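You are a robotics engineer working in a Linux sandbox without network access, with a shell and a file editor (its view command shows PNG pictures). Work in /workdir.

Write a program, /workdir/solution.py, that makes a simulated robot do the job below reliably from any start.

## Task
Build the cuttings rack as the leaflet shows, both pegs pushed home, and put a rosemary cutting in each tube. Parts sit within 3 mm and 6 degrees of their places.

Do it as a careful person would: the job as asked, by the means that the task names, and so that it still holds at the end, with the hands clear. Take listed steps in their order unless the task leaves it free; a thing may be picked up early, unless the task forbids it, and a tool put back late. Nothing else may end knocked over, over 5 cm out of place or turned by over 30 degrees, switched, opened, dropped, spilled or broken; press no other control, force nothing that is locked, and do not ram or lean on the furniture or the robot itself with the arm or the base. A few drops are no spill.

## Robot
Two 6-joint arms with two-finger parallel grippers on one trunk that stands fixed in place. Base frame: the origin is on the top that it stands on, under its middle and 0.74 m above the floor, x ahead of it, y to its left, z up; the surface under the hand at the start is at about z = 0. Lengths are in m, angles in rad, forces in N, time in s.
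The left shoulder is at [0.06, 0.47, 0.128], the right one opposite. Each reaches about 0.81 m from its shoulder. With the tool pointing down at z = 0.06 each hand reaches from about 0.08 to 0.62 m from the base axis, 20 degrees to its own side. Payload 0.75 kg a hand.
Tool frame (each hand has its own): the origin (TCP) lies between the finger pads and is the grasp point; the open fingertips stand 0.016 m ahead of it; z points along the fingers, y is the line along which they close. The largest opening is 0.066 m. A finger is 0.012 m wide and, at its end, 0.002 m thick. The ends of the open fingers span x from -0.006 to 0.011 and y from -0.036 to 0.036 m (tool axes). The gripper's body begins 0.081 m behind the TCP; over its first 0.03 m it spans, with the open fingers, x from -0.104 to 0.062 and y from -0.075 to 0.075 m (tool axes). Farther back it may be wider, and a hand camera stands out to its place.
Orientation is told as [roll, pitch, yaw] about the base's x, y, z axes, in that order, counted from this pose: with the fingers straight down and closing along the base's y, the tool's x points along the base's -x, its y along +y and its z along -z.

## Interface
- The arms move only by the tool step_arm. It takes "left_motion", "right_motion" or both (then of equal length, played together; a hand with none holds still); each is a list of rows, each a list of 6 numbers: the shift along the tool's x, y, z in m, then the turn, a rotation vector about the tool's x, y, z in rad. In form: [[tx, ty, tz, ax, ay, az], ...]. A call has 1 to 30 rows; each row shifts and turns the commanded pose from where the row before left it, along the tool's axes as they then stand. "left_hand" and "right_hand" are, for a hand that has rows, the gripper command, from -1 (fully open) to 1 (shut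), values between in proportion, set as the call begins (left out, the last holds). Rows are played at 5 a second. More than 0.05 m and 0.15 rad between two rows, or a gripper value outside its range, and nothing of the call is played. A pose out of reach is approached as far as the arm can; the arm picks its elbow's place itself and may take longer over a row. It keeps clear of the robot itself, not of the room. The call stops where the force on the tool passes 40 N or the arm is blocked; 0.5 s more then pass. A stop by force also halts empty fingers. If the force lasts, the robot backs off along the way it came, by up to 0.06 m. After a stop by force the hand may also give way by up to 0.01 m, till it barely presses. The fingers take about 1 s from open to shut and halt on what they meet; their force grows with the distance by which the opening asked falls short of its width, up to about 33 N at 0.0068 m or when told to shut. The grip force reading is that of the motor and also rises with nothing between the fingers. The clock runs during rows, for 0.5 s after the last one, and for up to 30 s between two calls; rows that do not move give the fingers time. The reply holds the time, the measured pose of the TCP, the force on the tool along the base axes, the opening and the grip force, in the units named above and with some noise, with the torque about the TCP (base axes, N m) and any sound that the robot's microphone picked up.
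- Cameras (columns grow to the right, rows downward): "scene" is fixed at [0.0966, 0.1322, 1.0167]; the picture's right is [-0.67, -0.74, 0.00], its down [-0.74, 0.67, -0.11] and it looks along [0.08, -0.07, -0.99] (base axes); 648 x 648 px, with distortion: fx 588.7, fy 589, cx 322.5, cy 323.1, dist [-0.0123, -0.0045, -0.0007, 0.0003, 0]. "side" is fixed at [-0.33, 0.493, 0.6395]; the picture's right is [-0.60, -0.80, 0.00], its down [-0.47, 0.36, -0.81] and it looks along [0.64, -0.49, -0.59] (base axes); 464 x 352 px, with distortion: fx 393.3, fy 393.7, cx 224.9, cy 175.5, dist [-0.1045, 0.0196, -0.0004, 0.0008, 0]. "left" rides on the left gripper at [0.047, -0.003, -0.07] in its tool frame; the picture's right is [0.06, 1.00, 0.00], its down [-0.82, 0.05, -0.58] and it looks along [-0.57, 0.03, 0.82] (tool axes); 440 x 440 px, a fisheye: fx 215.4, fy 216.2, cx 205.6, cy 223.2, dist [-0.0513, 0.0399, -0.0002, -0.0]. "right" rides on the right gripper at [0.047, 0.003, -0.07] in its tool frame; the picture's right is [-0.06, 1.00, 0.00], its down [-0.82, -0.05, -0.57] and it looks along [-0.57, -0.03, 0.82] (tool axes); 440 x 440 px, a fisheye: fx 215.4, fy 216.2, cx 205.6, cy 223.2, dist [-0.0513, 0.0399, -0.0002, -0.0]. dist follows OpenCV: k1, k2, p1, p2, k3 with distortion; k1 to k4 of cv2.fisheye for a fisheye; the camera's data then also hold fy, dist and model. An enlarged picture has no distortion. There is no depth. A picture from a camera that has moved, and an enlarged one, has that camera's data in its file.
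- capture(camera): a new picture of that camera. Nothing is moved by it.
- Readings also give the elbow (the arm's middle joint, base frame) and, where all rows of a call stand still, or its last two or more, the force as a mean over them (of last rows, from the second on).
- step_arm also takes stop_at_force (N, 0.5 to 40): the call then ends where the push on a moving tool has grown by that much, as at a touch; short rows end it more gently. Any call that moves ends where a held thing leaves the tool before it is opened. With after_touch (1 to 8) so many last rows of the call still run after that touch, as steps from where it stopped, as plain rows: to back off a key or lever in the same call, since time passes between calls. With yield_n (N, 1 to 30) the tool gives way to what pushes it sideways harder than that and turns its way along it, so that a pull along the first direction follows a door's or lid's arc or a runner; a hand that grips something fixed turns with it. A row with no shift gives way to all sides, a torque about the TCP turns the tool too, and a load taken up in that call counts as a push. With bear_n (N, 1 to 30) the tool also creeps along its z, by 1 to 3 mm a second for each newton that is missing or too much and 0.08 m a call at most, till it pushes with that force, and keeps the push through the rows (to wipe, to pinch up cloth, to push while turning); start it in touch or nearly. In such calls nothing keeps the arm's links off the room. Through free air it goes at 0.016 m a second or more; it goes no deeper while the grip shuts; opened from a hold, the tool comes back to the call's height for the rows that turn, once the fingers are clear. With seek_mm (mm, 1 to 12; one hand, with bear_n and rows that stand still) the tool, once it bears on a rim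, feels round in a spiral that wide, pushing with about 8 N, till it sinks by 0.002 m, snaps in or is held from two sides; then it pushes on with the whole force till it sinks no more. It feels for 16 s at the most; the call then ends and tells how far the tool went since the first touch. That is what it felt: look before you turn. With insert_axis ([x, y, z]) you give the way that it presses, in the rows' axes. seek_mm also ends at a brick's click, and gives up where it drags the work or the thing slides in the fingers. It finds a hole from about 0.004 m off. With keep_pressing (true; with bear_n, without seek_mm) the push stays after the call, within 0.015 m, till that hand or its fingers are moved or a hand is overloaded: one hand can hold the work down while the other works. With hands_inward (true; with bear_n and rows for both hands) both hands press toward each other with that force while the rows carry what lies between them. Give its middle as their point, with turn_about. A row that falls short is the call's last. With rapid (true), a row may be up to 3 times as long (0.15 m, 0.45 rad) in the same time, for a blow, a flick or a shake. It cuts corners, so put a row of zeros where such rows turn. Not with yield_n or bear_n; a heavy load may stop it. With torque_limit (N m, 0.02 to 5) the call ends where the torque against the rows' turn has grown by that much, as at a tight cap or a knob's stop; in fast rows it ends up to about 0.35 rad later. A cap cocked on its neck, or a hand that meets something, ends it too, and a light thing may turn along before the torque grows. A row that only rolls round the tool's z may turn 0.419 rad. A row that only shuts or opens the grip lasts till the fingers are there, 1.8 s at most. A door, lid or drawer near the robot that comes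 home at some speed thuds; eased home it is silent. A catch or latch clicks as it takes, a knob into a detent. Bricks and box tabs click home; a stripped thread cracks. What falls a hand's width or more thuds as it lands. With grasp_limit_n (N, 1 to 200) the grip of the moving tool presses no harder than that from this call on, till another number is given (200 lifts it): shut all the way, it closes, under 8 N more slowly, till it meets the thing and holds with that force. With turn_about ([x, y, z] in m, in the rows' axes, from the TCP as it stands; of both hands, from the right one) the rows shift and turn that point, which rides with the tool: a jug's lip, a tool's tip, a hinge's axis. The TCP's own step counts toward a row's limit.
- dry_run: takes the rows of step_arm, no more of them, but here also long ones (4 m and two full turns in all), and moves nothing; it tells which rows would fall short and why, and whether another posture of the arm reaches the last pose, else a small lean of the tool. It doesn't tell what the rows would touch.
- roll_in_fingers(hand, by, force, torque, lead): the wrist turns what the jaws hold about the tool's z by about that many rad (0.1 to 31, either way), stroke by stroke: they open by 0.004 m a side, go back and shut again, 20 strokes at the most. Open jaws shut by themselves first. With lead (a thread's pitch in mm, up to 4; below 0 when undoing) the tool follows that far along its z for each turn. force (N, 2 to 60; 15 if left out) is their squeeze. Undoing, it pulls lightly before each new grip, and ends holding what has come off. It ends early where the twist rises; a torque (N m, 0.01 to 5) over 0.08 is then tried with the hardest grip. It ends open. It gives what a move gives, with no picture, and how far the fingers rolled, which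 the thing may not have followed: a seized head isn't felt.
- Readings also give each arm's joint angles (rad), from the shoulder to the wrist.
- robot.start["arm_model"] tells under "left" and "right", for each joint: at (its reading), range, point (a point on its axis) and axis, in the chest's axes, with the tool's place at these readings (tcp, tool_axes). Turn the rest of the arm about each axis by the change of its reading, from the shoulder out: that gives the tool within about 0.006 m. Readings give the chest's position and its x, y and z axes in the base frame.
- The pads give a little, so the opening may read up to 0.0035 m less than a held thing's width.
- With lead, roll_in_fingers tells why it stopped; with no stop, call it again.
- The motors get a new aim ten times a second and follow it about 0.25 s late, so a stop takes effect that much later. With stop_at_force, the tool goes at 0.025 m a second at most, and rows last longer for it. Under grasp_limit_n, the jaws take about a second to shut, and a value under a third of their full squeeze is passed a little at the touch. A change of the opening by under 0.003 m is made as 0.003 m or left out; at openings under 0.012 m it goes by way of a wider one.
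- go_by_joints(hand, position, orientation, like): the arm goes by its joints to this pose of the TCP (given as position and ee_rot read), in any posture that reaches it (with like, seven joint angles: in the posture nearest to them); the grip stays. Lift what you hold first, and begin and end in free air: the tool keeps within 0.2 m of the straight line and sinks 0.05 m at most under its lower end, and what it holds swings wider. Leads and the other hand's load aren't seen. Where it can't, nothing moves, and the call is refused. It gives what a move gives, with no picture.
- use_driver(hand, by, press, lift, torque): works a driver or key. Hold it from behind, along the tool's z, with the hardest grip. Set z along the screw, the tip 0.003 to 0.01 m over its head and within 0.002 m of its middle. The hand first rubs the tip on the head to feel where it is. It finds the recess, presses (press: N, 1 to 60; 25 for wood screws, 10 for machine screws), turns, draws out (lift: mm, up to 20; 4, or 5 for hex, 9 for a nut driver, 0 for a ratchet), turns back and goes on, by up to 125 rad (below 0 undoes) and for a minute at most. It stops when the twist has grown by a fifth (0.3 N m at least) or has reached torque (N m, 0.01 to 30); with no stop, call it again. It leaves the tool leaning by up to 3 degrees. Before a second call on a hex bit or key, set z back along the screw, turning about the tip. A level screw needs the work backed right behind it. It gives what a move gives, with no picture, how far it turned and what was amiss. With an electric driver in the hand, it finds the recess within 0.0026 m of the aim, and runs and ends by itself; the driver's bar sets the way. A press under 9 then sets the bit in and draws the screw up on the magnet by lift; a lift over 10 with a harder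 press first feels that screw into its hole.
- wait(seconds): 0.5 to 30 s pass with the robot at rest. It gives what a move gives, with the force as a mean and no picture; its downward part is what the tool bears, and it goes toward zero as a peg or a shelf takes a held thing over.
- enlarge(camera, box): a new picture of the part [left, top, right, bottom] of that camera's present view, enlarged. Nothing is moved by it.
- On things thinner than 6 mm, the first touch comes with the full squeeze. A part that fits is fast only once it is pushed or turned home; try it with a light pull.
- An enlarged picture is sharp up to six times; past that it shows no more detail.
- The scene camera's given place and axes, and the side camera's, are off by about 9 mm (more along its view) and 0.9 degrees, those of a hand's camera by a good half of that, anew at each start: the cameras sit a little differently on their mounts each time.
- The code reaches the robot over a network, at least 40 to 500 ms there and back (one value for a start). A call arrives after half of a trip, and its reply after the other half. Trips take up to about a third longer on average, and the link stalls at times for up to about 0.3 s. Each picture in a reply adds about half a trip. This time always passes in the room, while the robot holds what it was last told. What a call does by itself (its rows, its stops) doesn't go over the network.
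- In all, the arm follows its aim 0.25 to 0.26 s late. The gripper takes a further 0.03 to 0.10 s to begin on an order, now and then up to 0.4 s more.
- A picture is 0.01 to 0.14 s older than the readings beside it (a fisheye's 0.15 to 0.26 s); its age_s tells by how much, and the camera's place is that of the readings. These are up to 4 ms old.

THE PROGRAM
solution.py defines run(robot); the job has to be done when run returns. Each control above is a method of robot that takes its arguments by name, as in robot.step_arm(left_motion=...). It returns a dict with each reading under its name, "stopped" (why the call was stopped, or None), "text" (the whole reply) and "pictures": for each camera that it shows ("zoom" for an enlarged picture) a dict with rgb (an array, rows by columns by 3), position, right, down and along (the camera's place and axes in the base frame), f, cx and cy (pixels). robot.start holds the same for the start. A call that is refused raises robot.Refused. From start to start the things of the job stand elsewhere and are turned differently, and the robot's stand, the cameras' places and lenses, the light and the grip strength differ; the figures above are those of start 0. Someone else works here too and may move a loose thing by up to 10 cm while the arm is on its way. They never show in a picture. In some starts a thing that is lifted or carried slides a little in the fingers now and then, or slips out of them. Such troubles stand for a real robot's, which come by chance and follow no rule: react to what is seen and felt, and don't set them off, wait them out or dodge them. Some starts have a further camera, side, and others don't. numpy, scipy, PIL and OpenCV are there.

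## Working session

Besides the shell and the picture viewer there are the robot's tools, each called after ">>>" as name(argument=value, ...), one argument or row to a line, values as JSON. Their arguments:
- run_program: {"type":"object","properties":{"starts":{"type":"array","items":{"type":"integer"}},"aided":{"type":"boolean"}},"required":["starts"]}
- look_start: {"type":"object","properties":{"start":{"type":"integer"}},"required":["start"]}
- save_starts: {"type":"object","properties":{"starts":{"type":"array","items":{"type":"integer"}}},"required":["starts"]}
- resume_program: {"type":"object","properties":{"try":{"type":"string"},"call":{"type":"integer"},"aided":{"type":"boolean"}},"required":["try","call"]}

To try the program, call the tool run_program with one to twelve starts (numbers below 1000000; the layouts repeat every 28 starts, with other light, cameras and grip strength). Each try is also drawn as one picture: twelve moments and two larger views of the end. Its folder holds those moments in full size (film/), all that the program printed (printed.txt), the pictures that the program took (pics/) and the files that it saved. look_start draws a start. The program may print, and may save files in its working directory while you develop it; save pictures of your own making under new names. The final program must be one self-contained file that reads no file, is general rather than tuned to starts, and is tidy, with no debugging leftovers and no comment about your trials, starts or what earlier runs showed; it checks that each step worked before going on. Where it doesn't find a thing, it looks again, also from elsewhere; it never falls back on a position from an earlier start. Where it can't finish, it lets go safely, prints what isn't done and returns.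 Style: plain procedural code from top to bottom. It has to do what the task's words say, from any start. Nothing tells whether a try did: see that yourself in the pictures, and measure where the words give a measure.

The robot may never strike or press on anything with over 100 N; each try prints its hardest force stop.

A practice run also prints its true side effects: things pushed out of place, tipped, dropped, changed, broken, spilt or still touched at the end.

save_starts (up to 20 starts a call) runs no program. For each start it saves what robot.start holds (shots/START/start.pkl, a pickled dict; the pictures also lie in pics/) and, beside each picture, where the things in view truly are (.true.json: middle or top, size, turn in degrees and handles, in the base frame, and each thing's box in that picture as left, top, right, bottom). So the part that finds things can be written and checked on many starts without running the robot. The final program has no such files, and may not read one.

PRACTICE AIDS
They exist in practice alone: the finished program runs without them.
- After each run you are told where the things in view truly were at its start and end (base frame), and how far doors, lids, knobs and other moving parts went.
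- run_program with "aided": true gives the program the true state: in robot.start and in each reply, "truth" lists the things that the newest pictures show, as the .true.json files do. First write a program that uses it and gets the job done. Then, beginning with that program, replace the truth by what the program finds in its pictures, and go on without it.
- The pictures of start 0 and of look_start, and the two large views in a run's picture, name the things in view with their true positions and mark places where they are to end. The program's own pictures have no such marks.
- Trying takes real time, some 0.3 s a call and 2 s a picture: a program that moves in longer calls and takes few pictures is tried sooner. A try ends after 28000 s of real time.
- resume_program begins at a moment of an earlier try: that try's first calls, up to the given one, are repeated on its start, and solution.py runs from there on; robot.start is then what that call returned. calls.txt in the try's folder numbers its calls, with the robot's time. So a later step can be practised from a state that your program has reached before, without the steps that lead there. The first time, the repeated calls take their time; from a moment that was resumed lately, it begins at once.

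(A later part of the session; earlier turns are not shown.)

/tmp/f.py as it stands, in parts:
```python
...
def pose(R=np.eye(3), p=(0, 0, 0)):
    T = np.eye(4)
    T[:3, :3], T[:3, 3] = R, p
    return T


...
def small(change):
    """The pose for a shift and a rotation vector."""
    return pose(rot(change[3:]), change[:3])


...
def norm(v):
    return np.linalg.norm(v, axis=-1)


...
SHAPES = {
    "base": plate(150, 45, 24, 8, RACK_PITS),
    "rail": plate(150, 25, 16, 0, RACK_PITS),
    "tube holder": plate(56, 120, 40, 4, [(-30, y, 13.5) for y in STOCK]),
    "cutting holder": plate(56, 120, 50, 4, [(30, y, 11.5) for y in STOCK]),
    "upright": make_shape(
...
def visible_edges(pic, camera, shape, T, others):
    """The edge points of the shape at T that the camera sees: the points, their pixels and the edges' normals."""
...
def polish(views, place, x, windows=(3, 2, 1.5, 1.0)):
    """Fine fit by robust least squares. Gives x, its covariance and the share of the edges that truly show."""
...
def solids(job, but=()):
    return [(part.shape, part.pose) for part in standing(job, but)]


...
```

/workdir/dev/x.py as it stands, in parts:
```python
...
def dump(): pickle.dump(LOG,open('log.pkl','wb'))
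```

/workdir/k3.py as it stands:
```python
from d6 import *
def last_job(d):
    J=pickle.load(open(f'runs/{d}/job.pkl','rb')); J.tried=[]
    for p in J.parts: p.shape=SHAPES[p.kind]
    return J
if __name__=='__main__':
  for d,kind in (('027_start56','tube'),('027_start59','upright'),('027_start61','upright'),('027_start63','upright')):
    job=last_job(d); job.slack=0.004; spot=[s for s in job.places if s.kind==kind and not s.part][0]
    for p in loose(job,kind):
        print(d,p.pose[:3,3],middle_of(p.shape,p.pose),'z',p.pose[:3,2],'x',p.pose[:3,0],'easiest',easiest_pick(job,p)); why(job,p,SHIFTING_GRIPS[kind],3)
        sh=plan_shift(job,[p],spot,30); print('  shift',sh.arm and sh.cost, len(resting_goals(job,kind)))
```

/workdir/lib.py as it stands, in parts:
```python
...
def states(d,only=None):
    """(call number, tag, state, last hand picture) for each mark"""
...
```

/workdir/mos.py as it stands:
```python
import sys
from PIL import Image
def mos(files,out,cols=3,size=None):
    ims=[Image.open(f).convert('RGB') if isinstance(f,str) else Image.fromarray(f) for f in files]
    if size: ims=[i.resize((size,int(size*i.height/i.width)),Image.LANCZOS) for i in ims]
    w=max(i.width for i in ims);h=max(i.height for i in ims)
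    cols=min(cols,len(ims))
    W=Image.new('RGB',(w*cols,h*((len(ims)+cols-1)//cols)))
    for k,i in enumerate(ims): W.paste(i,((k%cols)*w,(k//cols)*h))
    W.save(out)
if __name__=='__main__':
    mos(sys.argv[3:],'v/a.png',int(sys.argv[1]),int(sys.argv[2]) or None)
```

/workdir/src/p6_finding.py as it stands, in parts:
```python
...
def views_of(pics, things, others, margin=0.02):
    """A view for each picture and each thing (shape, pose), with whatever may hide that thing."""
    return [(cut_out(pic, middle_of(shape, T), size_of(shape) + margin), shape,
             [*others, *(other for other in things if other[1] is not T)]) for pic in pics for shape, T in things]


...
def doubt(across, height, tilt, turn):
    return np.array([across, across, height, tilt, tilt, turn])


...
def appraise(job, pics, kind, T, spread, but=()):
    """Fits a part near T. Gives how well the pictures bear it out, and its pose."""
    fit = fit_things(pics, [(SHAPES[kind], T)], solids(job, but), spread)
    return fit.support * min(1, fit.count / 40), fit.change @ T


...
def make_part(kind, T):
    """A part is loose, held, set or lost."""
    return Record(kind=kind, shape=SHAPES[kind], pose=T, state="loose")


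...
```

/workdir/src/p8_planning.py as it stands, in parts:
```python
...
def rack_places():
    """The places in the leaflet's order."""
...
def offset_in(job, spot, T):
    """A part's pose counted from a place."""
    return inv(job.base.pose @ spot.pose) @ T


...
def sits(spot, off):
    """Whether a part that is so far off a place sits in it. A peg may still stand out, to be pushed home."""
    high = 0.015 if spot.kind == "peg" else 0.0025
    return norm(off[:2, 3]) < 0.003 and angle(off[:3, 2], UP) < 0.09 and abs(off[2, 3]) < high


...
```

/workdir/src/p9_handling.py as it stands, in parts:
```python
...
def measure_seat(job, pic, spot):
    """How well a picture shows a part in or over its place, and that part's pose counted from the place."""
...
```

View /workdir/v/a.png

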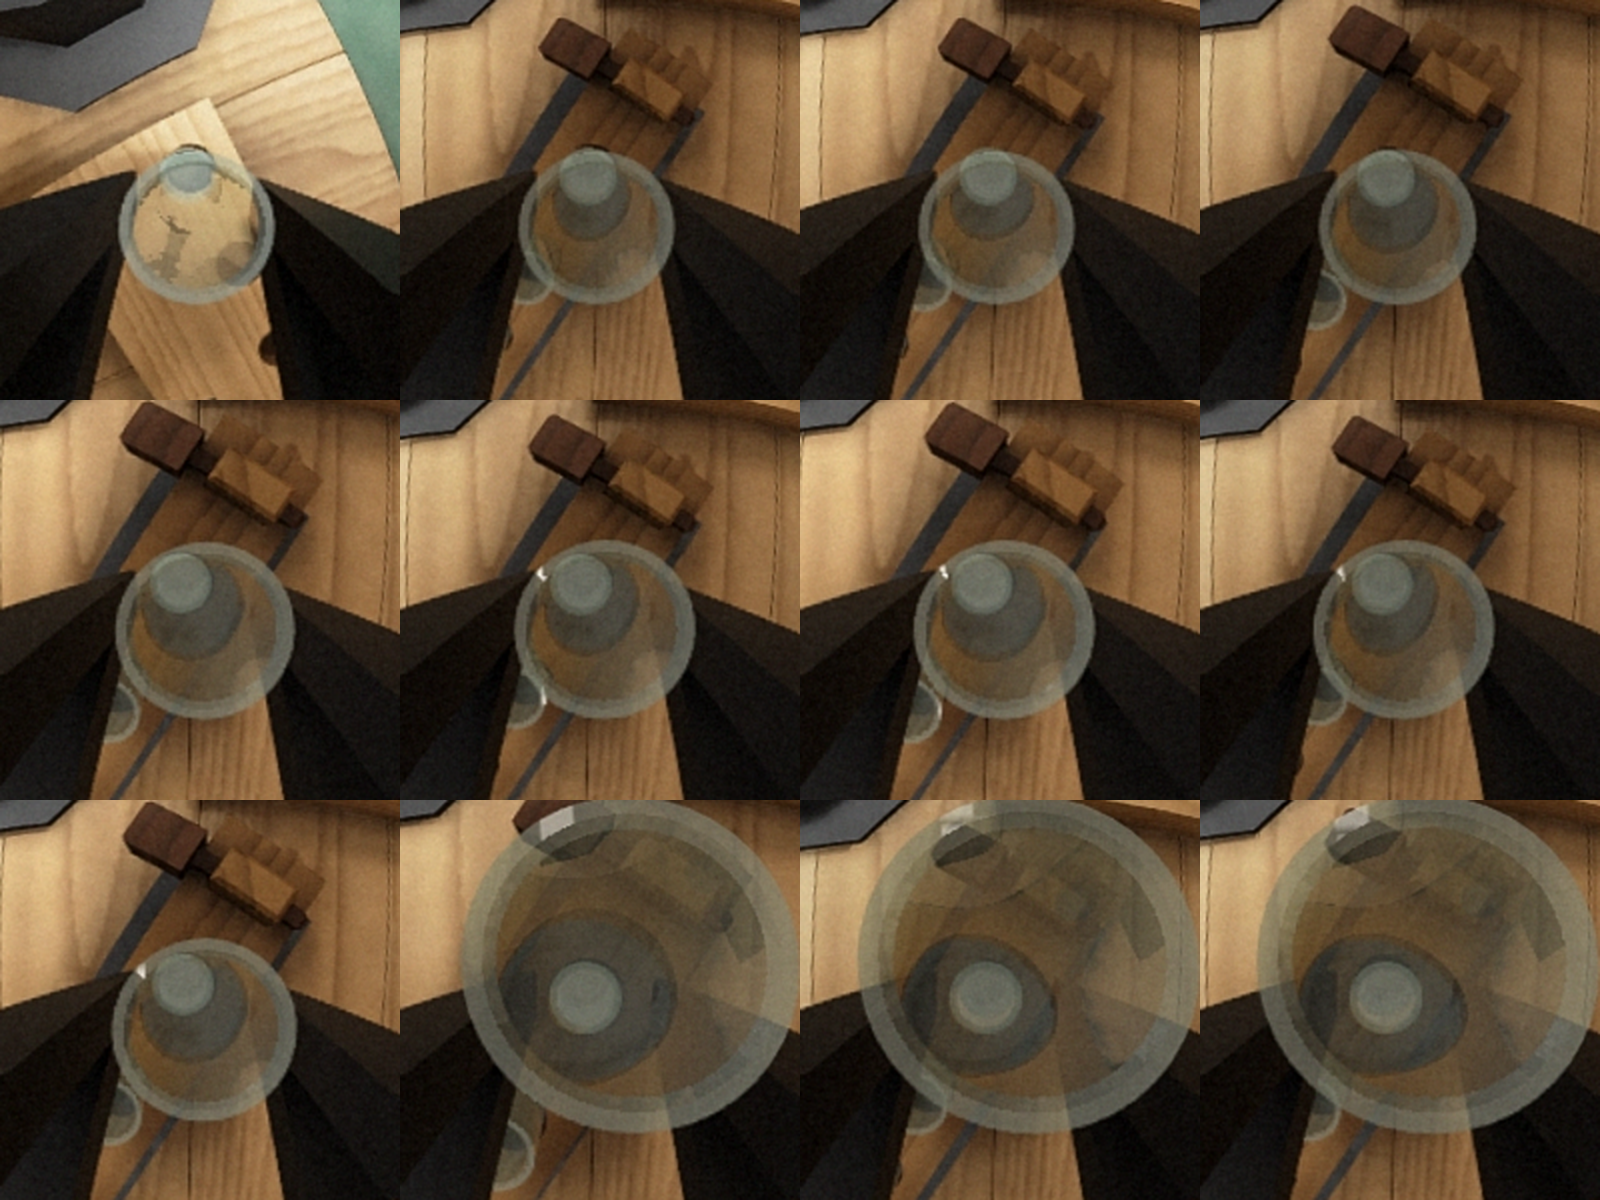

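```bash
cd /workdir && cat > m9.py <<'E'
import sys,glob
from PIL import Image, ImageDraw
d=sys.argv[1]; cols=int(sys.argv[2]); size=int(sys.argv[3]); ns=sys.argv[4:]
W=Image.new('RGB',(cols*size,((len(ns)+cols-1)//cols)*size))
for k,n in enumerate(ns):
    f=glob.glob(f'runs/{d}/pics/{int(n):03d}_*.png')[0]
    im=Image.open(f).convert('RGB').resize((size,size),Image.LANCZOS); ImageDraw.Draw(im).text((4,4),n,fill=(255,255,0))
    W.paste(im,((k%cols)*size,(k//cols)*size))
W.save('v/a.png')
E
python m9.py 035_start135 6 270 674 680 682 689 696 699 702 713 716 720 729 732 736 739 755 758 761 764 768 784 787 797 800 804
```

```text
(no output)
```

View /workdir/v/a.png

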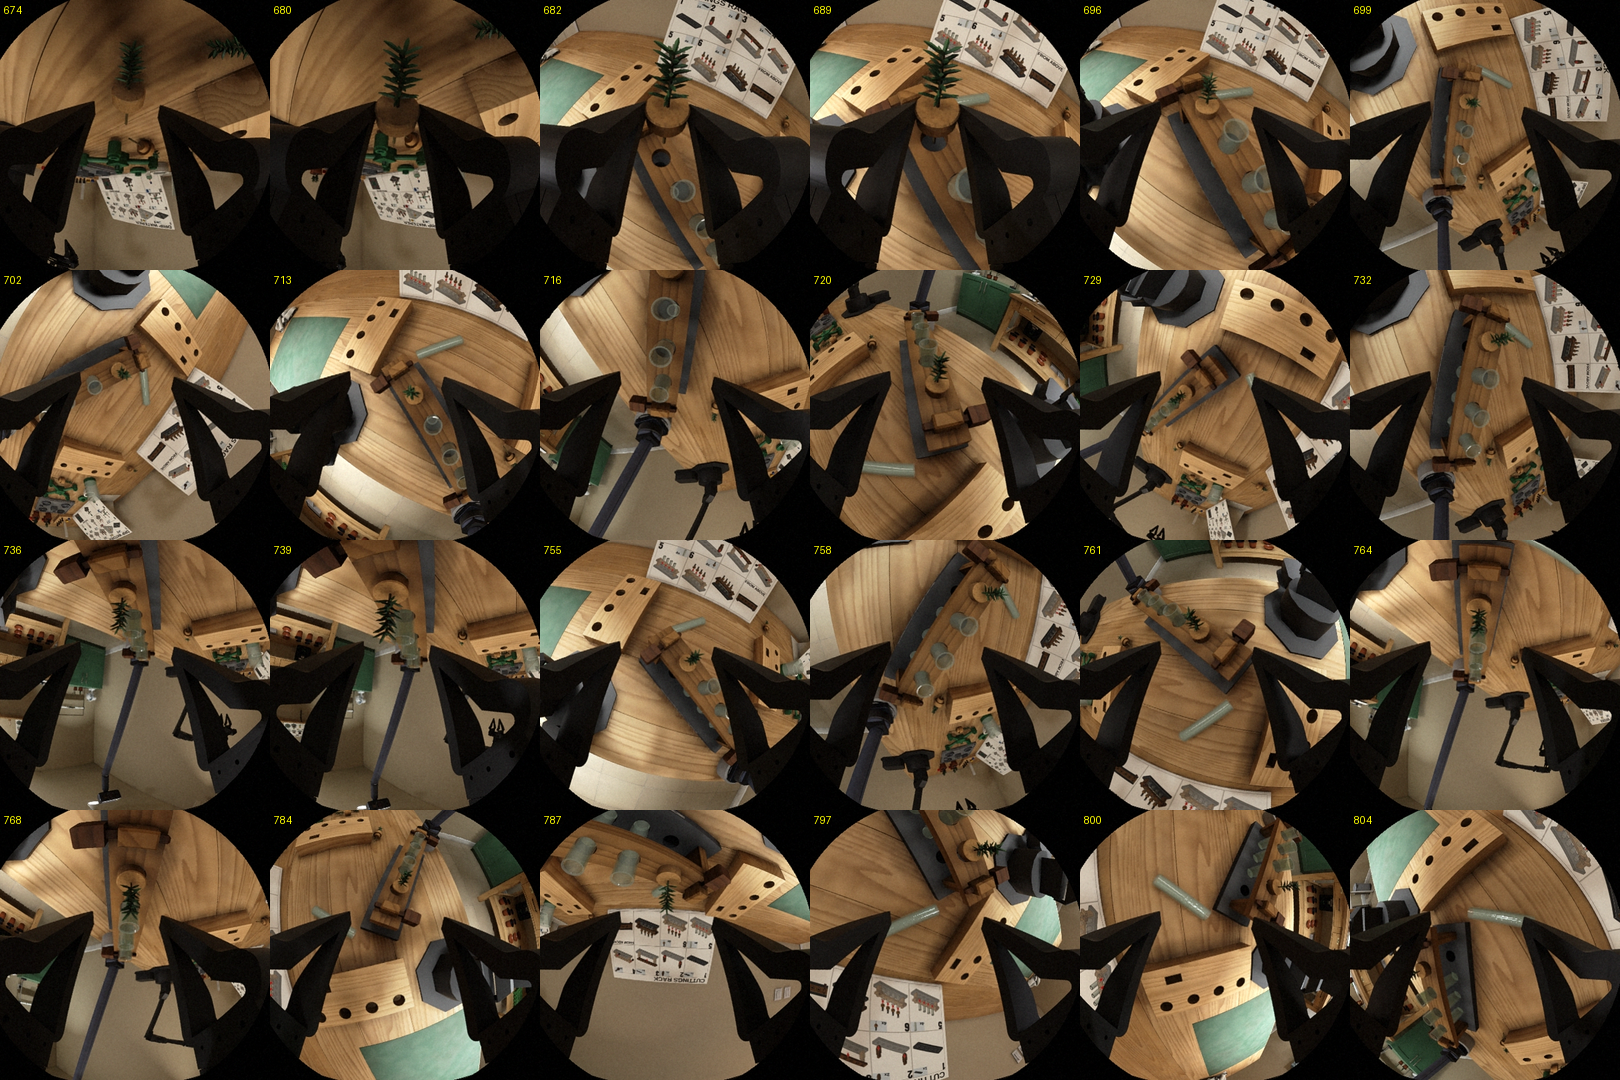

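```bash
cd /workdir && cat lib.py | head -70; echo ------; cat m4.py | head -50; echo -----; cat d6.py | head -30; echo ----; cat ed.py; cat mk.sh; ls runs | tail -32 | tr '\n' ' '
```

```text
import sys,glob,pickle,time; sys.path.insert(0,'/workdir')
for f in sorted(glob.glob('/workdir/src/p*.py')): exec(compile(open(f).read(),f,'exec'))
from mos import mos
np.set_printoptions(precision=3,suppress=True,linewidth=200)
class Lazy(dict):
    def __missing__(s,k):
        if k=='rgb': return cv2.imread(s['file'])[...,::-1].copy() if s['file'] else np.zeros((440,440,3),np.uint8)
        raise KeyError(k)
def load(d):
    S,L=pickle.load(open(f'/workdir/runs/{d}/log.pkl','rb'))
    P=[(r['pictures'],k) for n,_,r in L if n!='mark' for k in r.get('pictures',{})]
    if P and 'rgb' not in P[0][0][P[0][1]]:
        F=sorted(glob.glob(f'/workdir/runs/{d}/pics/*.png'),key=lambda f:int(f.split('/')[-1].split('_')[0]))[-len(P):]
        for (p,k),f in zip(P,F or [None]*len(P)):
            assert not f or f.endswith(k+'.png'),(f,k); p[k]=Lazy(p[k],file=f)
    return S,L
class Replay:
    def __init__(s,L): s.it=iter([e for e in L if e[0] in('enlarge','capture')])
    def enlarge(s,**k): return next(s.it)[2]
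    capture=enlarge
def job_for(S,L):
    job=Record(robot=Replay(L),votes=np.zeros(np.prod(GRID_SIZE)),slack=0.0,tried=[],mast=np.eye(4),places=rack_places(),arms=[make_arm(S,'left',-1),make_arm(S,'right',1)],parts=[],height_doubt=0.01,rng=np.random.default_rng(0),last_seen=np.array([0.3,0,0]),clutter=np.ones(GRID_SIZE),lenses={k:make_picture(v) for k,v in S['pictures'].items()})
    for a in job.arms: a.parked=True
    return job
def draw(pic,things,others=(),scale=1,im=None):
    if im is None: im=cv2.resize(np.ascontiguousarray(pic.rgb),None,fx=scale,fy=scale,interpolation=cv2.INTER_CUBIC)
    for shape,T in things:
        P,U,N=visible_edges(pic,pic.camera,shape,T,[*others,*[t for t in things if t[1] is not T]])
        if not len(P): continue
        off,st=edge_offsets(Record(pic=pic,pixels=U,normals=N),1.0)
        for u,o,s in zip(U,off,st):
            cv2.circle(im,tuple(int(round(((c+0.5)*scale-0.5)*16)) for c in u),10,(0,255,0) if abs(o)<1 and s>0.12 else (255,0,255),-1,cv2.LINE_AA,4)
    return im
def yaw(T): return np.degrees(np.arctan2(T[1,0],T[0,0]))

NAMES={'base':'slate base','rail':'oak rail','upright':'oak upright','peg':'walnut peg','tube':'clear tube','cutting':'corked cutting'}
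def miss(truth,kind,T):
    c=[np.array(t['centre']) for t in truth if t['name']==NAMES.get(kind)]
    if not c: return np.zeros(3)
    d=middle_of(SHAPES[kind],T)-np.array(c); return d[norm(d).argmin()]*1000
def DEBUG(*a): pass
def hand_pics(job,L,zoom=False):
    out={'left':[],'right':[]}
    for n,k,r in L:
        if r and 'left_position' in r: note(job,r)
        elif r and k.get('camera') in out and (n=='capture' or zoom):
            arm=job.arms[k['camera']=='right']; pic=make_picture(list(r['pictures'].values())[0]); pic.q,pic.opening=arm.q,arm.opening
            out[arm.name].append(seat(arm,pic))
    return out
def first_survey(job,pic):
    for kind in ("leaflet", *PLATES): find(job, pic, kind)
    job.parts = [part for part in job.parts if part.kind in PLATES]
    level_scene_camera(job, pic); job.base = loose(job, "base")[0]; job.base.state = "set"
    for kind in WANTED: find(job, pic, kind)
def states(d,only=None):
    """(call number, tag, state, last hand picture) for each mark"""
    S,L=load(d); n=0; last=None; out=[]; truth=None
    for name,k,r in L:
        if name=='mark':
            pic=None
            if last and (only is None or n in only):
                a=Record(**r['arms'][last[0]=='right']); pic=make_picture(last[1]); pic.q,pic.opening=last[2] if last[2] is not None else a.q,a.opening; seat(a,pic)
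            out.append(Record(n=n,tag=k,state=r,pic=pic,arm=pic and a,truth=truth))
        else:
            n+=1
            if r.get('truth'): truth=r['truth']
            if k.get('camera') in('left','right'): last=(k['camera'],list(r['pictures'].values())[0],None)
    return out
def things_of(m):
    T=[(SHAPES[k],P) for k,s,P in m.state['parts'] if s in('loose','set')]
------
from k3 import *
import json,lib
def from_files(d,nums):
    out=[]
    for n in nums:
        f=glob.glob(f'runs/{d}/pics/{n:03d}_*.png')[0]; j=json.load(open(f[:-3]+'json')); j['rgb']=cv2.imread(f)[...,::-1].copy(); out.append(('enlarge',{},{'pictures':{'zoom':j}}))
    return out
def dbg(*a): print('   ',*a)
lib.DEBUG=dbg
def scenes(d):
    z=sorted(int(f.split('/')[-1].split('_')[0]) for f in glob.glob(f'runs/{d}/pics/*_zoom.png'))
    z=[n for n in z if json.load(open(f'runs/{d}/pics/{n:03d}_zoom.json'))['position'][2]>0.9]
    return [z[k:k+4] for k in range(0,len(z),4)]
def pic_of(job,d,nums):
    for a in job.arms: a.parked=True
    job.robot=Replay(from_files(d,nums)); return scene_picture(job)
if __name__=='__main__':
    job=last_job('032_start112'); was=job.base.pose; sc=scenes('031_start112')
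    for nums in (sc[1],sc[-1]):
        pic=pic_of(job,'031_start112',nums); move_rack(job,was); t=time.time(); find_rack(job,pic); print(nums,job.base.pose[:3,3],yaw(job.base.pose),time.time()-t)
    for d in ('030_start64','030_start72','030_start78','030_start67'):
        job=last_job(d); true=job.base.pose; pic=pic_of(job,d,scenes(d)[-1])
        for sh in ((0.06,0.05,0),(-0.1,0.2,0)):
            move_rack(job,shifted(true,np.array(sh))@pose(rz(0.4))); t=time.time(); find_rack(job,pic); print(d,(job.base.pose-true)[:3,3]*1000,yaw(inv(true)@job.base.pose),time.time()-t)
-----
from c8 import *
def blockers(job,arm,postures,opening,but):
    balls = np.vstack([arm_balls(arm, q, WIDEST if q is postures[-1] else opening) for q in postures]); n=len(balls)//len(postures); body=balls[:,3]>0.01
    out=[]
    need=np.where(body,0.004,0.001)
    for nm,sh,T in [(p.kind,p.shape,p.pose) for p in standing(job,but)]+[('mast',SHAPES['mast'],np.eye(4))]+[('stand',ARM_STAND,pose(p=a.shoulder*[1,1,0])) for a in job.arms]+[('table',None,None)]:
        g=(outside(sh.solids,apply(inv(T),balls[:,:3])) if sh else balls[:,2])-balls[:,3]-need; i=g.argmin()
        loc=apply(inv(tool_pose(arm,postures[i//n])),balls[i,:3])*1000
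        out.append((round(g[i]*1000,1),nm,'p%d'%(i//n),loc.round().astype(int).tolist()))
    return sorted(out)[:2]
def why(job,part,grips,top=6):
    R=[]
    for k,h in enumerate(grips):
        for arm in job.arms:
            for poses,T,extra,but in picks(job,[part],arm,h):
                if len(but)==1 and (f:=stations(arm,poses)):
                    b=blockers(job,arm,f[1],h.width+0.006,but); R.append((b[0][0],k,'w%.0f'%(h.width*1000),arm.name,poses[0][:3,2].round(2).tolist(),round(f[0],1),b))
    for r in sorted(R,key=lambda r:-r[0])[:top]: print('  ',*r[1:])
def built(n,upto):
    job=true_job(n)
    for s in job.places[:upto]:
        p=loose(job,s.kind)[0]; p.pose=job.base.pose@s.pose; p.state='set'; s.part=p
    return job
if __name__=='__main__':
  for n,xy in ((1,(0.31,-0.27)),(5,(0.08,0)),(10,(0.37,-0.33)),(12,(0.29,-0.08))):
    job=built(n,9); p=min(loose(job,'cutting'),key=lambda p:norm(p.pose[:2,3]-xy)); job.parts=[q for q in job.parts if q.kind!='cutting' or q is p]
    print(n,p.pose[:3,3],p.pose[:3,2]); why(job,p,SHIFTING_GRIPS['cutting']+SETTING_GRIPS['cutting'],4)
----
def sub(f,a,b,n=1):
    f='/workdir/src/'+[g for g in __import__('os').listdir('/workdir/src') if g.startswith(f)][0]
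    s=open(f).read(); assert s.count(a)>=1,(f,a); open(f,'w').write(s.replace(a,b) if n==0 else s.replace(a,b,n))
def block(f,a,b,new):
    """replace from the start of text a up to the start of text b (or the end)"""
    f='/workdir/src/'+[g for g in __import__('os').listdir('/workdir/src') if g.startswith(f)][0]
    s=open(f).read(); i=s.index(a); j=s.index(b,i+1) if b else len(s); open(f,'w').write(s[:i]+new+s[j:])
cd /workdir; cat src/p*.py dev/rec.py > solution.py; python -c "import ast;ast.parse(open('solution.py').read())"
030_start71 030_start72 030_start74 030_start78 031_start112 031_start113 031_start114 031_start115 031_start116 031_start117 031_start118 032_start112 033_start112 033_start119 033_start120 033_start121 033_start122 033_start123 034_start124 034_start125 034_start126 034_start127 034_start128 034_start129 034_start130 034_start131 035_start132 035_start133 035_start134 035_start135 035_start136 035_start137 
```

```bash
cd /workdir && grep -n "DEBUG" src/*.py | cut -c1-190; grep -h "seat" runs/034_start124/debug.txt | head -30
```

```text
src/p6_finding.py:233:            DEBUG(kind, score, T)
src/p6_finding.py:293:        DEBUG('mast', score, T)
src/p7_calibrating.py:64:    DEBUG('learn', fit.support, fit.count, fit.x)
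src/p7_calibrating.py:129:    DEBUG('letters', contrast)
src/p9_handling.py:31:    DEBUG('press', 'mouth', np.round(scores, 2).tolist(), tube.pose)
src/p9_handling.py:50:    DEBUG('look', part.kind, score, (T - part.pose)[:3, 3] * 1000, np.degrees(rotvec(T[:3, :3] @ part.pose[:3, :3].T)))
src/p9_handling.py:86:    DEBUG('grip', arm.held.kind, [round(float(f[1]), 2) for f in fits], (in_tool @ inv(arm.in_tool) @ pose(p=arm.hold.pad))[:3, 3] * 1000 - arm.hold.pad * 1000, np.degr
src/p9_handling.py:111:    DEBUG('rack', fit.support, fit.count, fit.x * [3, 3, 1.5, 0.11, 0.11, 1.1])
src/p9_handling.py:124:    DEBUG('seat', spot.kind, [round(float(f[0]), 2) for f in fits], max(fits, key=lambda fit: fit[0])[1], np.degrees(rotvec(max(fits, key=lambda fit: fit[0])[1][:3, :3
src/p9_handling.py:180:    DEBUG('arrive', miss * 1000)
src/p9_handling.py:184:    DEBUG('closed', arm.opening * 1000)
src/p9_handling.py:242:    DEBUG('taker', fit.support, fit.count, fit.x * [1, 1, 0.5, 0.17, 0.17, 0.23])
src/p9_handling.py:263:    DEBUG('bring', height * 1000, 'T' if touching else 'F', (inv(target) @ held_pose(arm))[:3, 3] * 1000, np.array(progress(job, arm, goal, height)) * 1000, job.robot.
src/p9_handling.py:310:            DEBUG('caught', spot.kind, progress(job, arm, goal, 0)[0] * 1000)
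src/p9_handling.py:345:    DEBUG('press', arm.name, put.cost, [k for k, h in enumerate(PRESSES) if h is hold])
src/p9_handling.py:367:            DEBUG('push', height * 1000, (inv(tool_at(0) @ hold.in_tool) @ tool_pose(arm) @ hold.in_tool)[:3, 3] * 1000)
src/pz_main.py:23:            DEBUG('locate', kind, *fits[-1])
src/pz_main.py:65:    DEBUG('findrack', [round(float(f[0]), 2) for f in fits], (T - was)[:3, 3] * 1000)
src/pz_main.py:75:        DEBUG('survey', part.kind, score)
src/pz_main.py:156:        DEBUG('plan', spot.kind, job.slack * 1000, direct.arm and direct.arm.name, direct.cost, direct.arm and np.degrees(angle(direct.hold.in_tool[:3, 2], -UP)), shift.ar
src/pz_main.py:189:            DEBUG('setback', setback)
82 t211 seat upright [0.62, 0.51, 0.44] [-0.1  -0.    0.24] [-0.02  0.01 -0.08]
111 t252 seat upright [0.65, 0.5, 0.47] [0.13 0.07 0.11] [-0.01 -0.06 -0.09]
149 t305 seat rail [0.79, 0.74, 0.34, 0.17] [-0.05 -0.02 -0.12] [ 0.02  0.   -0.04]
192 t378 seat peg [0.61, 0.55, 0.3] [-0.58  0.01  0.38] [ 0.13  0.09 -0.  ]
254 t479 seat peg [0.7, 0.64, 0.31] [ 0.08 -0.12  0.4 ] [ 0.14  0.16 -0.05]
257 t485 seat peg [0.66, 0.55, 0.35] [-0.56 -1.7   0.55] [ 0.38 -0.09  0.14]
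260 t490 seat peg [0.53, 0.47, 0.27] [-0.05 -0.67  0.47] [ 0.29 -0.1  -0.08]
317 t578 seat tube [0.58, 0.4, 0.33, 0.31] [ 0.14 -1.1   0.17] [ 0.07  0.25 -0.  ]
368 t657 seat tube [0.5, 0.42, 0.31, 0.28] [-0.17  0.66  0.2 ] [0.38 0.01 0.  ]
415 t728 seat tube [0.59, 0.41, 0.26, 0.32] [0.17 1.25 0.05] [0.19 0.07 0.  ]
461 t795 seat tube [0.64, 0.51, 0.46, 0.23] [ 0.26 -0.86  0.14] [-0.5   0.09 -0.  ]
489 t840 seat cutting [0.58, 0.45, 0.24] [ 0.17  0.32 -0.35] [-0.03  0.01 -0.  ]
523 t902 seat cutting [0.68, 0.5, 0.27] [ 0.82  1.06 -0.28] [0.03 0.01 0.  ]
551 t986 seat peg [0.52, 0.47, 0.34] [-0.11 -0.43  0.56] [ 0.15 -0.38  0.11]
551 t986 seat peg [0.0, -0.04, -0.04] [0. 0. 0.] [0. 0. 0.]
551 t986 seat tube [0.58, 0.45, 0.34, 0.26] [ 0.13 -0.77 -0.69] [ 0.21  0.24 -0.  ]
551 t986 seat tube [0.56, 0.45, 0.38, 0.28] [-0.03 -0.83 -0.72] [-0.05 -0.19  0.  ]
551 t986 seat cutting [0.61, 0.55, 0.43] [0.24 0.6  0.62] [-0.01  0.01 -0.  ]
551 t986 seat cutting [0.0, -0.04, -0.04] [0. 0. 0.] [0. 0. 0.]
554 t992 seat peg [0.64, 0.6, 0.6] [ 0.05 -0.63  0.27] [0.22 0.11 0.02]
554 t992 seat cutting [0.59, 0.52, 0.31] [ 0.32  0.09 -0.23] [-0.03  0.02  0.  ]
590 t1057 seat cutting [0.7, 0.58, 0.26] [ 0.34 -0.37  0.35] [-0.03 -0.03 -0.  ]
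621 t1106 seat cutting [0.71, 0.6, 0.28] [ 0.26 -0.82  0.25] [-0.01  0.05  0.  ]
626 t1121 seat peg [0.67, 0.62, 0.6] [-0.36 -0.85  0.24] [0.32 0.26 0.02]
626 t1121 seat peg [0.0, -0.04, -0.02] [0. 0. 0.] [0. 0. 0.]
626 t1121 seat cutting [0.59, 0.51, 0.35] [ 0.77 -0.72  0.6 ] [-0.06 -0.05 -0.  ]
626 t1121 seat cutting [0.57, 0.49, 0.36] [ 0.66 -0.36  0.34] [-0.02  0.08  0.  ]
626 t1121 seat cutting [0.67, 0.59, 0.45] [0.76 1.1  0.02] [-0.    0.02  0.  ]
626 t1121 seat cutting [0.0, -0.04, -0.04] [0. 0. 0.] [0. 0. 0.]
629 t1127 seat peg [0.65, 0.58, 0.55] [ 0.33 -0.24  0.12] [0.17 0.26 0.04]
```

```bash
cd /workdir && grep -h "seat tube" runs/03[034]_*/debug.txt | awk '{print $5}' | tr -d '[,' | sort -n | awk '{a[NR]=$1} END{print NR; for(i=1;i<=40;i++) printf "%s ",a[i]; print ""; print a[int(NR/2)]}'; echo; for f in runs/03[034]_*/debug.txt; do c=$(grep "caught tube" $f | awk '{printf "%s:%s ",$1,$5}'); [ -n "$c" ] && echo $f $c; done; echo; grep -h "taker" runs/03[034]_*/debug.txt | wc -l
cat > n1.py <<'E'
from lib import *
def job_at(m):
    job=Record(parts=[],places=rack_places(),arms=[],mast=np.eye(4),height_doubt=0.001)
    for k,s,P in m.state['parts']:
        p=make_part(k,P); p.state=s; job.parts.append(p)
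    job.base=[p for p in job.parts if p.kind=='base'][0]
    for spot in job.places:
        for p in job.parts:
            if p.state=='set' and p.kind==spot.kind and norm(offset_in(job,spot,p.pose)[:3,3])<0.005: spot.part=p
    return job
if __name__=='__main__':
  rows=[]
  for d in sys.argv[1:]:
    seen=set()
    for m in states(d):
        if m.tag[0]=='seat' and m.tag[1] in('tube','cutting') and m.n not in seen and m.pic is not None:
            seen.add(m.n); job=job_at(m)
            for k,spot in enumerate(job.places):
                if spot.kind=='tube' and not job.places[k+4].part:
                    T=job.base.pose@spot.pose
                    n=len(visible_edges(m.pic,m.pic.camera,SHAPES['tube'],T,solids(job,[spot.part]))[0])
                    if n>50:
                        sc,off=measure_seat(job,m.pic,spot)
                        rows.append((d,m.n,k,spot.part is not None,sc,sits(spot,off),n)); print(*rows[-1],flush=True)
  pickle.dump(rows,open('n1_%s.pkl'%sys.argv[1],'wb'))
E
(timeout 500 python n1.py 034_start124 034_start125 034_start126 034_start127 > n1a.txt 2>&1 &) ; timeout 500 python n1.py 034_start128 034_start129 034_start130 033_start119 > n1b.txt 2>&1; sleep 20; for t in True False; do echo present=$t; cat n1a.txt n1b.txt | awk -v t=$t '$4==t{printf "%.2f%s\n",$5,($6=="True"?"":"x")}' | sort -n | tr '\n' ' '; echo; done
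```

```text
161
0.0 0.0 0.0 0.0 0.0 0.0 0.0 0.0 0.0 0.0 0.0 0.0 0.0 0.0 0.09 0.17 0.17 0.23 0.27 0.36 0.38 0.43 0.49 0.5 0.5 0.51 0.51 0.51 0.53 0.53 0.53 0.53 0.54 0.55 0.55 0.55 0.56 0.56 0.57 0.57 
0.63

runs/030_start57/debug.txt 330:13.72 342:93.33 354:86.87 364:88.15 418:87.90 434:11.40
runs/030_start67/debug.txt 373:11.60 383:87.82 390:87.92 396:92.68 411:87.45 553:88.60 569:24.16
runs/030_start69/debug.txt 434:92.93 450:11.64 460:88.73 478:5.93 487:87.00
runs/030_start71/debug.txt 304:17.68 435:87.96 444:87.59 463:11.13
runs/030_start72/debug.txt 282:87.96 301:12.60 317:11.94
runs/030_start74/debug.txt 402:11.38 421:12.15
runs/030_start78/debug.txt 285:88.21 304:11.88 320:11.55 419:11.45 438:11.25
runs/033_start112/debug.txt 294:10.77
runs/033_start119/debug.txt 388:93.62
runs/033_start120/debug.txt 407:87.50
runs/033_start121/debug.txt 366:39.49 375:93.19 390:16.80 406:11.93 421:30.29 440:11.97
runs/033_start122/debug.txt 503:75.88
runs/034_start124/debug.txt 290:11.68 340:87.83 436:88.21
runs/034_start125/debug.txt 335:89.01 351:11.63
runs/034_start126/debug.txt 292:87.90 305:87.94 400:87.97 407:87.89 423:11.49
runs/034_start127/debug.txt 329:87.50 338:87.57 347:87.72 436:88.49 448:86.92 457:87.12 466:86.97 485:11.04 501:11.43 519:9.04 537:8.63 559:12.40 575:12.05 635:87.51 647:86.70
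runs/034_start128/debug.txt 298:88.44 390:87.99 406:11.39 418:77.94 437:11.74
runs/034_start129/debug.txt 303:11.22 354:58.42 370:11.36 389:11.64 399:87.83 408:87.65 423:87.61 480:11.61
runs/034_start130/debug.txt 326:88.01 342:11.68 357:87.92

584
present=True
0.43 0.45 0.47 0.48 0.48 0.48 0.48 0.50 0.50 0.50 0.51 0.51 0.51 0.53 0.53 0.53 0.53 0.54 0.54 0.55 0.55 0.55 0.55 0.55 0.55 0.56 0.56 0.56 0.56 0.56 0.56 0.56 0.57 0.57 0.57 0.57 0.57 0.57 0.57 0.57 0.58 0.58 0.58 0.58 0.58 0.58 0.58 0.58 0.58 0.58 0.58 0.59 0.59 0.59 0.59 0.60 0.60 0.60 0.60 0.60 0.60 0.60 0.60 0.60 0.61 0.61 0.61 0.61 0.61 0.61 0.62 0.62 0.62 0.62 0.62 0.62 0.63 0.63 0.63 0.63 0.63 0.63 0.64 0.64 0.64 0.64 0.64 0.64 0.64 0.64 0.65 0.65 0.65 0.65 0.65 0.65 0.65 0.65 0.65 0.65 0.65 0.65 0.65 0.66 0.66 0.66 0.66 0.66 0.67 0.67 0.67 0.67 0.67 0.67 0.67 0.68 0.68 0.68 0.68 0.68 0.68 0.69 0.69 0.69 0.69 0.69 0.70 0.70 0.70 0.71 0.72 0.73 0.73 0.74 0.75 0.75 0.75 0.76 0.76 0.79 
present=False
0.18x 0.21 0.21x 0.21x 0.22x 0.23x 0.26 0.26 0.26x 0.26x 0.26x 0.27 0.27 0.27 0.28x 0.29 0.29x 0.29x 0.29x 0.30 0.30x 0.30x 0.31 0.32 0.32 0.33x 0.33x 0.34 0.34x 0.34x 0.37x 0.38x 0.38x 0.39x 0.41x 0.41x 0.41x 0.46x 0.47 
```

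```bash
cd /workdir && awk '$1>=318 && $1<=350' runs/034_start127/debug.txt | cut -c1-170; echo ....; awk '$1>=340 && $1<=392' runs/034_start129/debug.txt | grep -v "rack\|taker" | cut -c1-170
```

```text
318 t703 bring 104.00 F [ 0.03 -0.16 -1.09] [-1.09  0.16] [ 1.36 -0.33  2.9 ]
319 t703 grip tube [0.71, 0.71] [ 0.12 -0.04  0.06] [ 0.1   0.48 -0.  ]
319 t703 rack 0.75 400 [-0.15 -0.09  0.03 -0.01 -0.03 -0.01]
319 t703 taker 0.77 200 [-0.03 -0.07 -0.09 -0.01  0.    0.  ]
320 t706 bring 99.00 F [0.26 1.08 0.6 ] [0.6  1.11] [ 6.92 -0.75  2.1 ]
321 t708 bring 95.00 F [1.   0.42 0.7 ] [0.7  1.09] [ 7.31 -0.84  2.1 ]
322 t710 bring 104.00 F [-0.88  0.89 -1.69] [-1.69  1.25] [-6.36  0.1  -3.9 ]
323 t711 bring 99.00 F [ 0.29 -0.78  0.31] [0.31 0.83] [ 1.56 -0.38  3.1 ]
324 t713 bring 95.00 F [-0.23 -0.68  2.52] [2.52 0.72] [ 4.49 -0.57  1.3 ]
325 t715 bring 89.00 T [ 0.31 -0.43  0.5 ] [0.5  0.53] [ 7.67 -0.62  2.8 ]
326 t717 bring 85.00 T [1.8  0.16 2.14] [2.14 1.81] [ 4.01 -0.45  6.  ]
327 t717 grip tube [0.71, 0.7] [-0.05  0.   -0.13] [-0.13  0.13  0.  ]
328 t720 bring 74.00 T [ 3.46  0.17 13.27] [13.27  3.46] [ 6.15 -0.56 11.7 ]
329 t720 grip tube [0.67, 0.66] [-0.18  0.04 -0.26] [-0.14  0.88  0.  ]
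329 t720 caught tube 87.50
330 t722 bring 104.00 T [-1.29  0.09  8.52] [8.52 1.29] [-7.04  0.15 -3.25]
331 t722 grip tube [0.64, 0.65] [ 0.18 -0.06  0.02] [ 0.16 -0.38 -0.  ]
331 t722 rack 0.73 415 [ 0.28  0.36  0.05 -0.02 -0.04  0.06]
331 t722 taker 0.76 205 [-0.08 -0.03 -0.11 -0.02  0.    0.01]
332 t726 bring 99.00 F [-0.1   0.05 -1.37] [-1.37  0.11] [0.69 0.76 1.6 ]
333 t727 bring 95.00 F [ 0.02 -0.4  -0.42] [-0.42  0.4 ] [ 1.56 -0.79 -0.29]
334 t729 bring 89.00 T [0.15 1.26 0.03] [0.03 1.27] [ 7.14 -0.19  2.35]
335 t731 bring 85.00 T [0.77 0.66 2.32] [2.32 1.01] [ 5.43 -0.27  7.94]
336 t731 grip tube [0.64, 0.63] [ 0.21 -0.05 -0.31] [-0.04 -0.2   0.  ]
337 t734 bring 74.00 T [ 2.7  -0.1   5.32] [5.32 2.7 ] [ 2.3  -0.32 12.12]
338 t734 grip tube [0.59, 0.69] [ 0.46 -0.17 -8.25] [-0.7   0.4   0.01]
338 t734 caught tube 87.57
339 t737 bring 104.00 T [-1.53  0.59  0.74] [0.74 1.64] [ 0.92 -1.23 -3.21]
340 t737 grip tube [0.68, 0.68] [ 0.01  0.06 -0.15] [ 0.01 -1.09  0.  ]
340 t737 rack 0.77 365 [-0.04 -0.19 -0.21 -0.02 -0.02 -0.1 ]
340 t737 taker 0.80 200 [ 0.01  0.01 -0.08 -0.01  0.    0.02]
341 t740 bring 99.00 F [-0.46 -0.27  1.29] [1.29 0.53] [-2.01  0.18 -0.09]
342 t741 bring 95.00 F [ 0.69  0.42 -1.68] [-1.68  0.81] [-0.87 -0.2   0.4 ]
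343 t743 bring 89.00 T [-0.14  0.48 -1.26] [-1.26  0.5 ] [ 5.35 -0.1   5.19]
344 t745 bring 85.00 T [2.17 0.28 2.55] [2.55 2.18] [6.73 0.06 8.59]
345 t745 grip tube [0.67, 0.67] [-0.28  0.01 -0.24] [-0.08  0.73 -0.  ]
346 t748 bring 74.00 T [ 2.77  0.26 13.69] [13.69  2.79] [ 5.89 -0.07 10.69]
347 t748 grip tube [0.67, 0.68] [-0.27 -0.02 -0.05] [-0.31  0.89  0.  ]
347 t748 caught tube 87.72
348 t751 bring 104.00 T [-1.87  0.79  1.84] [1.84 2.03] [ 0.01  0.58 -3.11]
349 t751 grip tube [0.68, 0.68] [ 0.34 -0.   -0.02] [ 0.21 -0.58 -0.  ]
349 t751 rack 0.74 348 [ 0.07  0.43 -0.07 -0.02 -0.02  0.05]
349 t751 taker 0.75 195 [-0.02  0.05 -0.06 -0.01 -0.    0.  ]
350 t754 bring 99.00 F [-0.06  0.87  0.01] [0.01 0.87] [1.14 0.37 2.78]
....
340 t621 closed 23.80
342 t624 grip tube [0.56, 0.57, 0.26, 0.26, 0.3, 0.32, 0.35, 0.55, 0.56, 0.49, 0.51, 0.41, 0.26, 0.25, 0.27] [ 0.01  0.24 -0.82] [ 0.12 -0.39 -0.  ]
344 t629 grip tube [0.64, 0.65] [-0.12 -0.15  0.1 ] [ 0.24 -0.2   0.  ]
345 t632 bring 104.00 F [2.09 0.23 3.35] [3.35 2.11] [3.35 0.25 2.  ]
346 t632 grip tube [0.67, 0.66] [ 0.13 -0.01 -0.12] [0.17 0.18 0.  ]
347 t634 bring 99.00 F [ 0.59  0.14 -0.68] [-0.68  0.61] [8.17 1.23 2.9 ]
348 t636 bring 95.00 F [ 0.02 -0.34 -1.93] [-1.93  0.34] [0.98 0.86 2.1 ]
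349 t637 bring 89.00 T [-0.02 -0.47  0.94] [0.94 0.47] [8.67 0.65 2.9 ]
350 t639 bring 85.00 T [ 0.42 -0.75  2.33] [2.33 0.86] [9.03 0.02 2.9 ]
351 t639 grip tube [0.64, 0.64] [-0.02  0.   -0.08] [ 0.   -0.16 -0.  ]
352 t641 bring 74.00 T [-0.1  -0.29  1.82] [1.82 0.31] [4.2  0.39 2.8 ]
353 t643 bring 55.00 T [ 0.59 -0.22  3.62] [3.62 0.63] [ 3.   -0.69  2.5 ]
354 t643 grip tube [0.61, 0.61] [-0.41  0.12  0.23] [-0.37 -1.19 -0.01]
354 t643 caught tube 58.42
355 t646 bring 104.00 T [-1.97 -0.7  -1.47] [-1.47  2.09] [-8.15 -0.79 -3.66]
356 t646 grip tube [0.64, 0.63] [ 0.08 -0.08  0.16] [0.05 0.85 0.  ]
357 t649 bring 99.00 F [-1.09  0.84  1.32] [1.32 1.38] [9.45 0.95 3.16]
358 t650 bring 95.00 F [0.31 0.17 1.92] [1.92 0.36] [9.   0.94 2.96]
359 t652 bring 89.00 T [ 0.14 -0.1  -0.89] [-0.89  0.17] [8.53 0.17 2.06]
360 t654 bring 85.00 T [ 0.38 -0.04  2.18] [2.18 0.38] [7.61 0.84 3.65]
361 t654 grip tube [0.63, 0.64] [-0.16 -0.02  0.12] [-0.21 -0.4  -0.  ]
362 t656 bring 74.00 T [ 0.68  0.2  -1.8 ] [-1.8   0.71] [ 1.95 -0.28  3.12]
363 t658 bring 55.00 T [ 0.2   0.06 -1.6 ] [-1.6   0.21] [6.95 0.83 2.25]
364 t660 bring 35.00 T [ 0.73 -0.14 -1.5 ] [-1.5   0.75] [1.95 0.83 1.91]
365 t661 bring 25.00 T [ 0.66 -0.14 -1.6 ] [-1.6   0.68] [2.48 0.34 2.42]
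366 t663 bring 19.00 T [ 0.86 -0.14 -1.9 ] [-1.9   0.87] [1.41 0.2  2.71]
367 t663 grip tube [0.71, 0.73] [ 0.29 -0.01 -1.28] [ 0.19 -0.27  0.  ]
368 t665 bring 13.00 T [ 0.3  -0.39 -0.99] [-0.99  0.49] [1.94 0.61 2.71]
369 t667 bring 7.00 T [3.56 0.89 3.9 ] [3.9  3.67] [ 6.26  2.18 16.24]
370 t667 grip tube [0.69, 0.56] [ 0.08  0.09 -0.49] [0.72 0.59 0.02]
370 t667 caught tube 11.36
371 t670 bring 104.00 T [-2.09 -1.88 -4.23] [-4.23  2.81] [-7.47 -0.43 -4.29]
372 t670 grip tube [0.65, 0.64] [ 0.12 -0.09  0.14] [-0.26 -1.67 -0.01]
373 t673 bring 99.00 F [-2.03 -0.55 -3.19] [-3.19  2.1 ] [-8.32 -0.78 -4.99]
374 t674 bring 95.00 F [ 1.25 -0.08  0.28] [0.28 1.26] [-4.83 -0.52 -1.  ]
375 t676 bring 104.00 F [-0.94 -0.41 -1.59] [-1.59  1.03] [-8.46 -0.37 -5.09]
376 t678 bring 99.00 F [1.   0.42 2.09] [2.09 1.09] [8.68 0.61 3.39]
377 t679 bring 95.00 F [1.1  0.4  0.29] [0.29 1.17] [8.81 0.44 2.59]
378 t681 bring 89.00 T [0.34 0.25 0.58] [0.58 0.42] [ 9.13 -0.5   2.68]
379 t683 bring 85.00 T [0.78 0.67 2.47] [2.47 1.03] [7.52 0.08 2.19]
380 t683 grip tube [0.62, 0.63] [-0.01 -0.01 -0.04] [-0.11 -0.14 -0.01]
381 t685 bring 74.00 T [ 0.68 -0.2   2.32] [2.32 0.71] [4.97 0.33 2.49]
382 t687 bring 55.00 T [0.97 0.18 2.02] [2.02 0.99] [2.77 1.08 1.3 ]
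383 t689 bring 35.00 T [0.17 0.17 0.24] [0.24 0.24] [2.28 0.53 2.3 ]
384 t690 bring 25.00 T [0.1  0.47 0.04] [0.04 0.48] [ 2.2 -0.1  2.9]
385 t692 bring 19.00 T [ 0.24  0.31 -0.06] [-0.06  0.39] [1.7  0.26 2.3 ]
386 t692 grip tube [0.72, 0.72] [ 0.01  0.03 -0.15] [ 0.08 -0.57  0.  ]
387 t694 bring 13.00 T [ 0.82  0.52 -0.09] [-0.09  0.98] [2.06 0.75 2.7 ]
388 t696 bring 7.00 T [3.85 1.01 4.29] [4.29 3.98] [ 7.35  1.41 15.2 ]
389 t696 grip tube [0.7, 0.7] [ 0.03  0.02 -0.37] [0.33 1.46 0.02]
389 t696 caught tube 11.64
390 t699 bring 104.00 T [-1.4   1.08 -3.31] [-3.31  1.77] [-3.35 -0.41 -3.86]
391 t699 grip tube [0.64, 0.63] [ 0.38 -0.07 -0.17] [-0.09 -1.87 -0.01]
392 t702 bring 99.00 F [-0.89 -1.24 -1.03] [-1.03  1.53] [-8.63 -0.73 -4.4 ]
```

```bash
cd /workdir && cat > n2.py <<'E'
from n1 import *
tube=SHAPES['tube']; top=tube.points[:,2]>0.1
SHAPES['rim']=Record(**{**vars(tube),'points':tube.points[top],'ways':tube.ways[top],'flanks':[]})
SHAPES['top']=Record(**{**vars(tube),'points':tube.points[top],'ways':tube.ways[top],'flanks':[(0.0125,0.096,0.0125,0.125)]})
def sup(job,pic,name,T,but):
    views=views_of([pic],[(SHAPES[name],T)],solids(job,but))
    f=polish(views,lambda x:[(pic.camera,T@small(x*0.0003*np.array([1,1,1,1,1,1])))],np.zeros(6),(1.0,))
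    return f.support*min(1,f.count/40),f.count
if __name__=='__main__':
  for d in sys.argv[1:]:
    seen=set()
    for m in states(d):
        if m.tag[0]=='seat' and m.tag[1] in('tube','cutting') and m.n not in seen and m.pic is not None:
            seen.add(m.n); job=job_at(m)
            for k,spot in enumerate(job.places):
                if spot.kind=='tube' and not job.places[k+4].part:
                    T=job.base.pose@spot.pose
                    n=len(visible_edges(m.pic,m.pic.camera,SHAPES['tube'],T,solids(job,[spot.part]))[0])
                    if n>50:
                        sc,T2=appraise(job,[m.pic],'tube',T,doubt(0.002,0.002,0.015,0.015),[spot.part])
                        r=sup(job,m.pic,'rim',T2,[spot.part]); t=sup(job,m.pic,'top',T2,[spot.part])
                        print(d,m.n,k,spot.part is not None,'%.2f %.2f %d %.2f %d'%(sc,*r,*t),sits(spot,offset_in(job,spot,T2)),flush=True)
E
(timeout 550 python n2.py 034_start124 034_start125 034_start126 034_start127 030_start57 030_start67 030_start69 033_start120 033_start121 > n1a.txt 2>&1 &) ; timeout 550 python n2.py 034_start128 034_start129 034_start130 033_start119 030_start71 030_start72 030_start74 030_start78 033_start122 > n1b.txt 2>&1; sleep 15; for c in 5 6 8; do for t in True False; do echo col $c present=$t; cat n1a.txt n1b.txt | awk -v t=$t -v c=$c '$4==t{printf "%.2f\n",$c}' | sort -n | awk -v t=$t '{a[NR]=$1} END{printf "n=%d: ",NR; if(t=="True"){for(i=1;i<=16;i++) printf "%s ",a[i]}else{for(i=NR-15;i<=NR;i++) printf "%s ",a[i]}; print " median",a[int(NR/2)]}'; done; done
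```

```text
col 5 present=True
n=318: 0.43 0.45 0.45 0.45 0.46 0.47 0.48 0.48 0.48 0.48 0.48 0.49 0.49 0.49 0.49 0.49  median 0.62
col 5 present=False
n=84: 0.35 0.35 0.36 0.36 0.37 0.38 0.38 0.39 0.39 0.40 0.40 0.42 0.43 0.44 0.47 0.50  median 0.27
col 6 present=True
n=318: 0.28 0.39 0.41 0.42 0.42 0.43 0.43 0.43 0.45 0.45 0.45 0.46 0.46 0.46 0.47 0.47  median 0.62
col 6 present=False
n=84: 0.33 0.33 0.33 0.35 0.35 0.38 0.39 0.39 0.40 0.40 0.42 0.43 0.44 0.45 0.53 0.57  median 0.23
col 8 present=True
n=318: 0.41 0.43 0.44 0.45 0.46 0.46 0.46 0.47 0.47 0.47 0.48 0.48 0.48 0.48 0.49 0.49  median 0.62
col 8 present=False
n=84: 0.33 0.34 0.35 0.35 0.35 0.35 0.39 0.39 0.40 0.40 0.40 0.41 0.42 0.44 0.45 0.47  median 0.27
```

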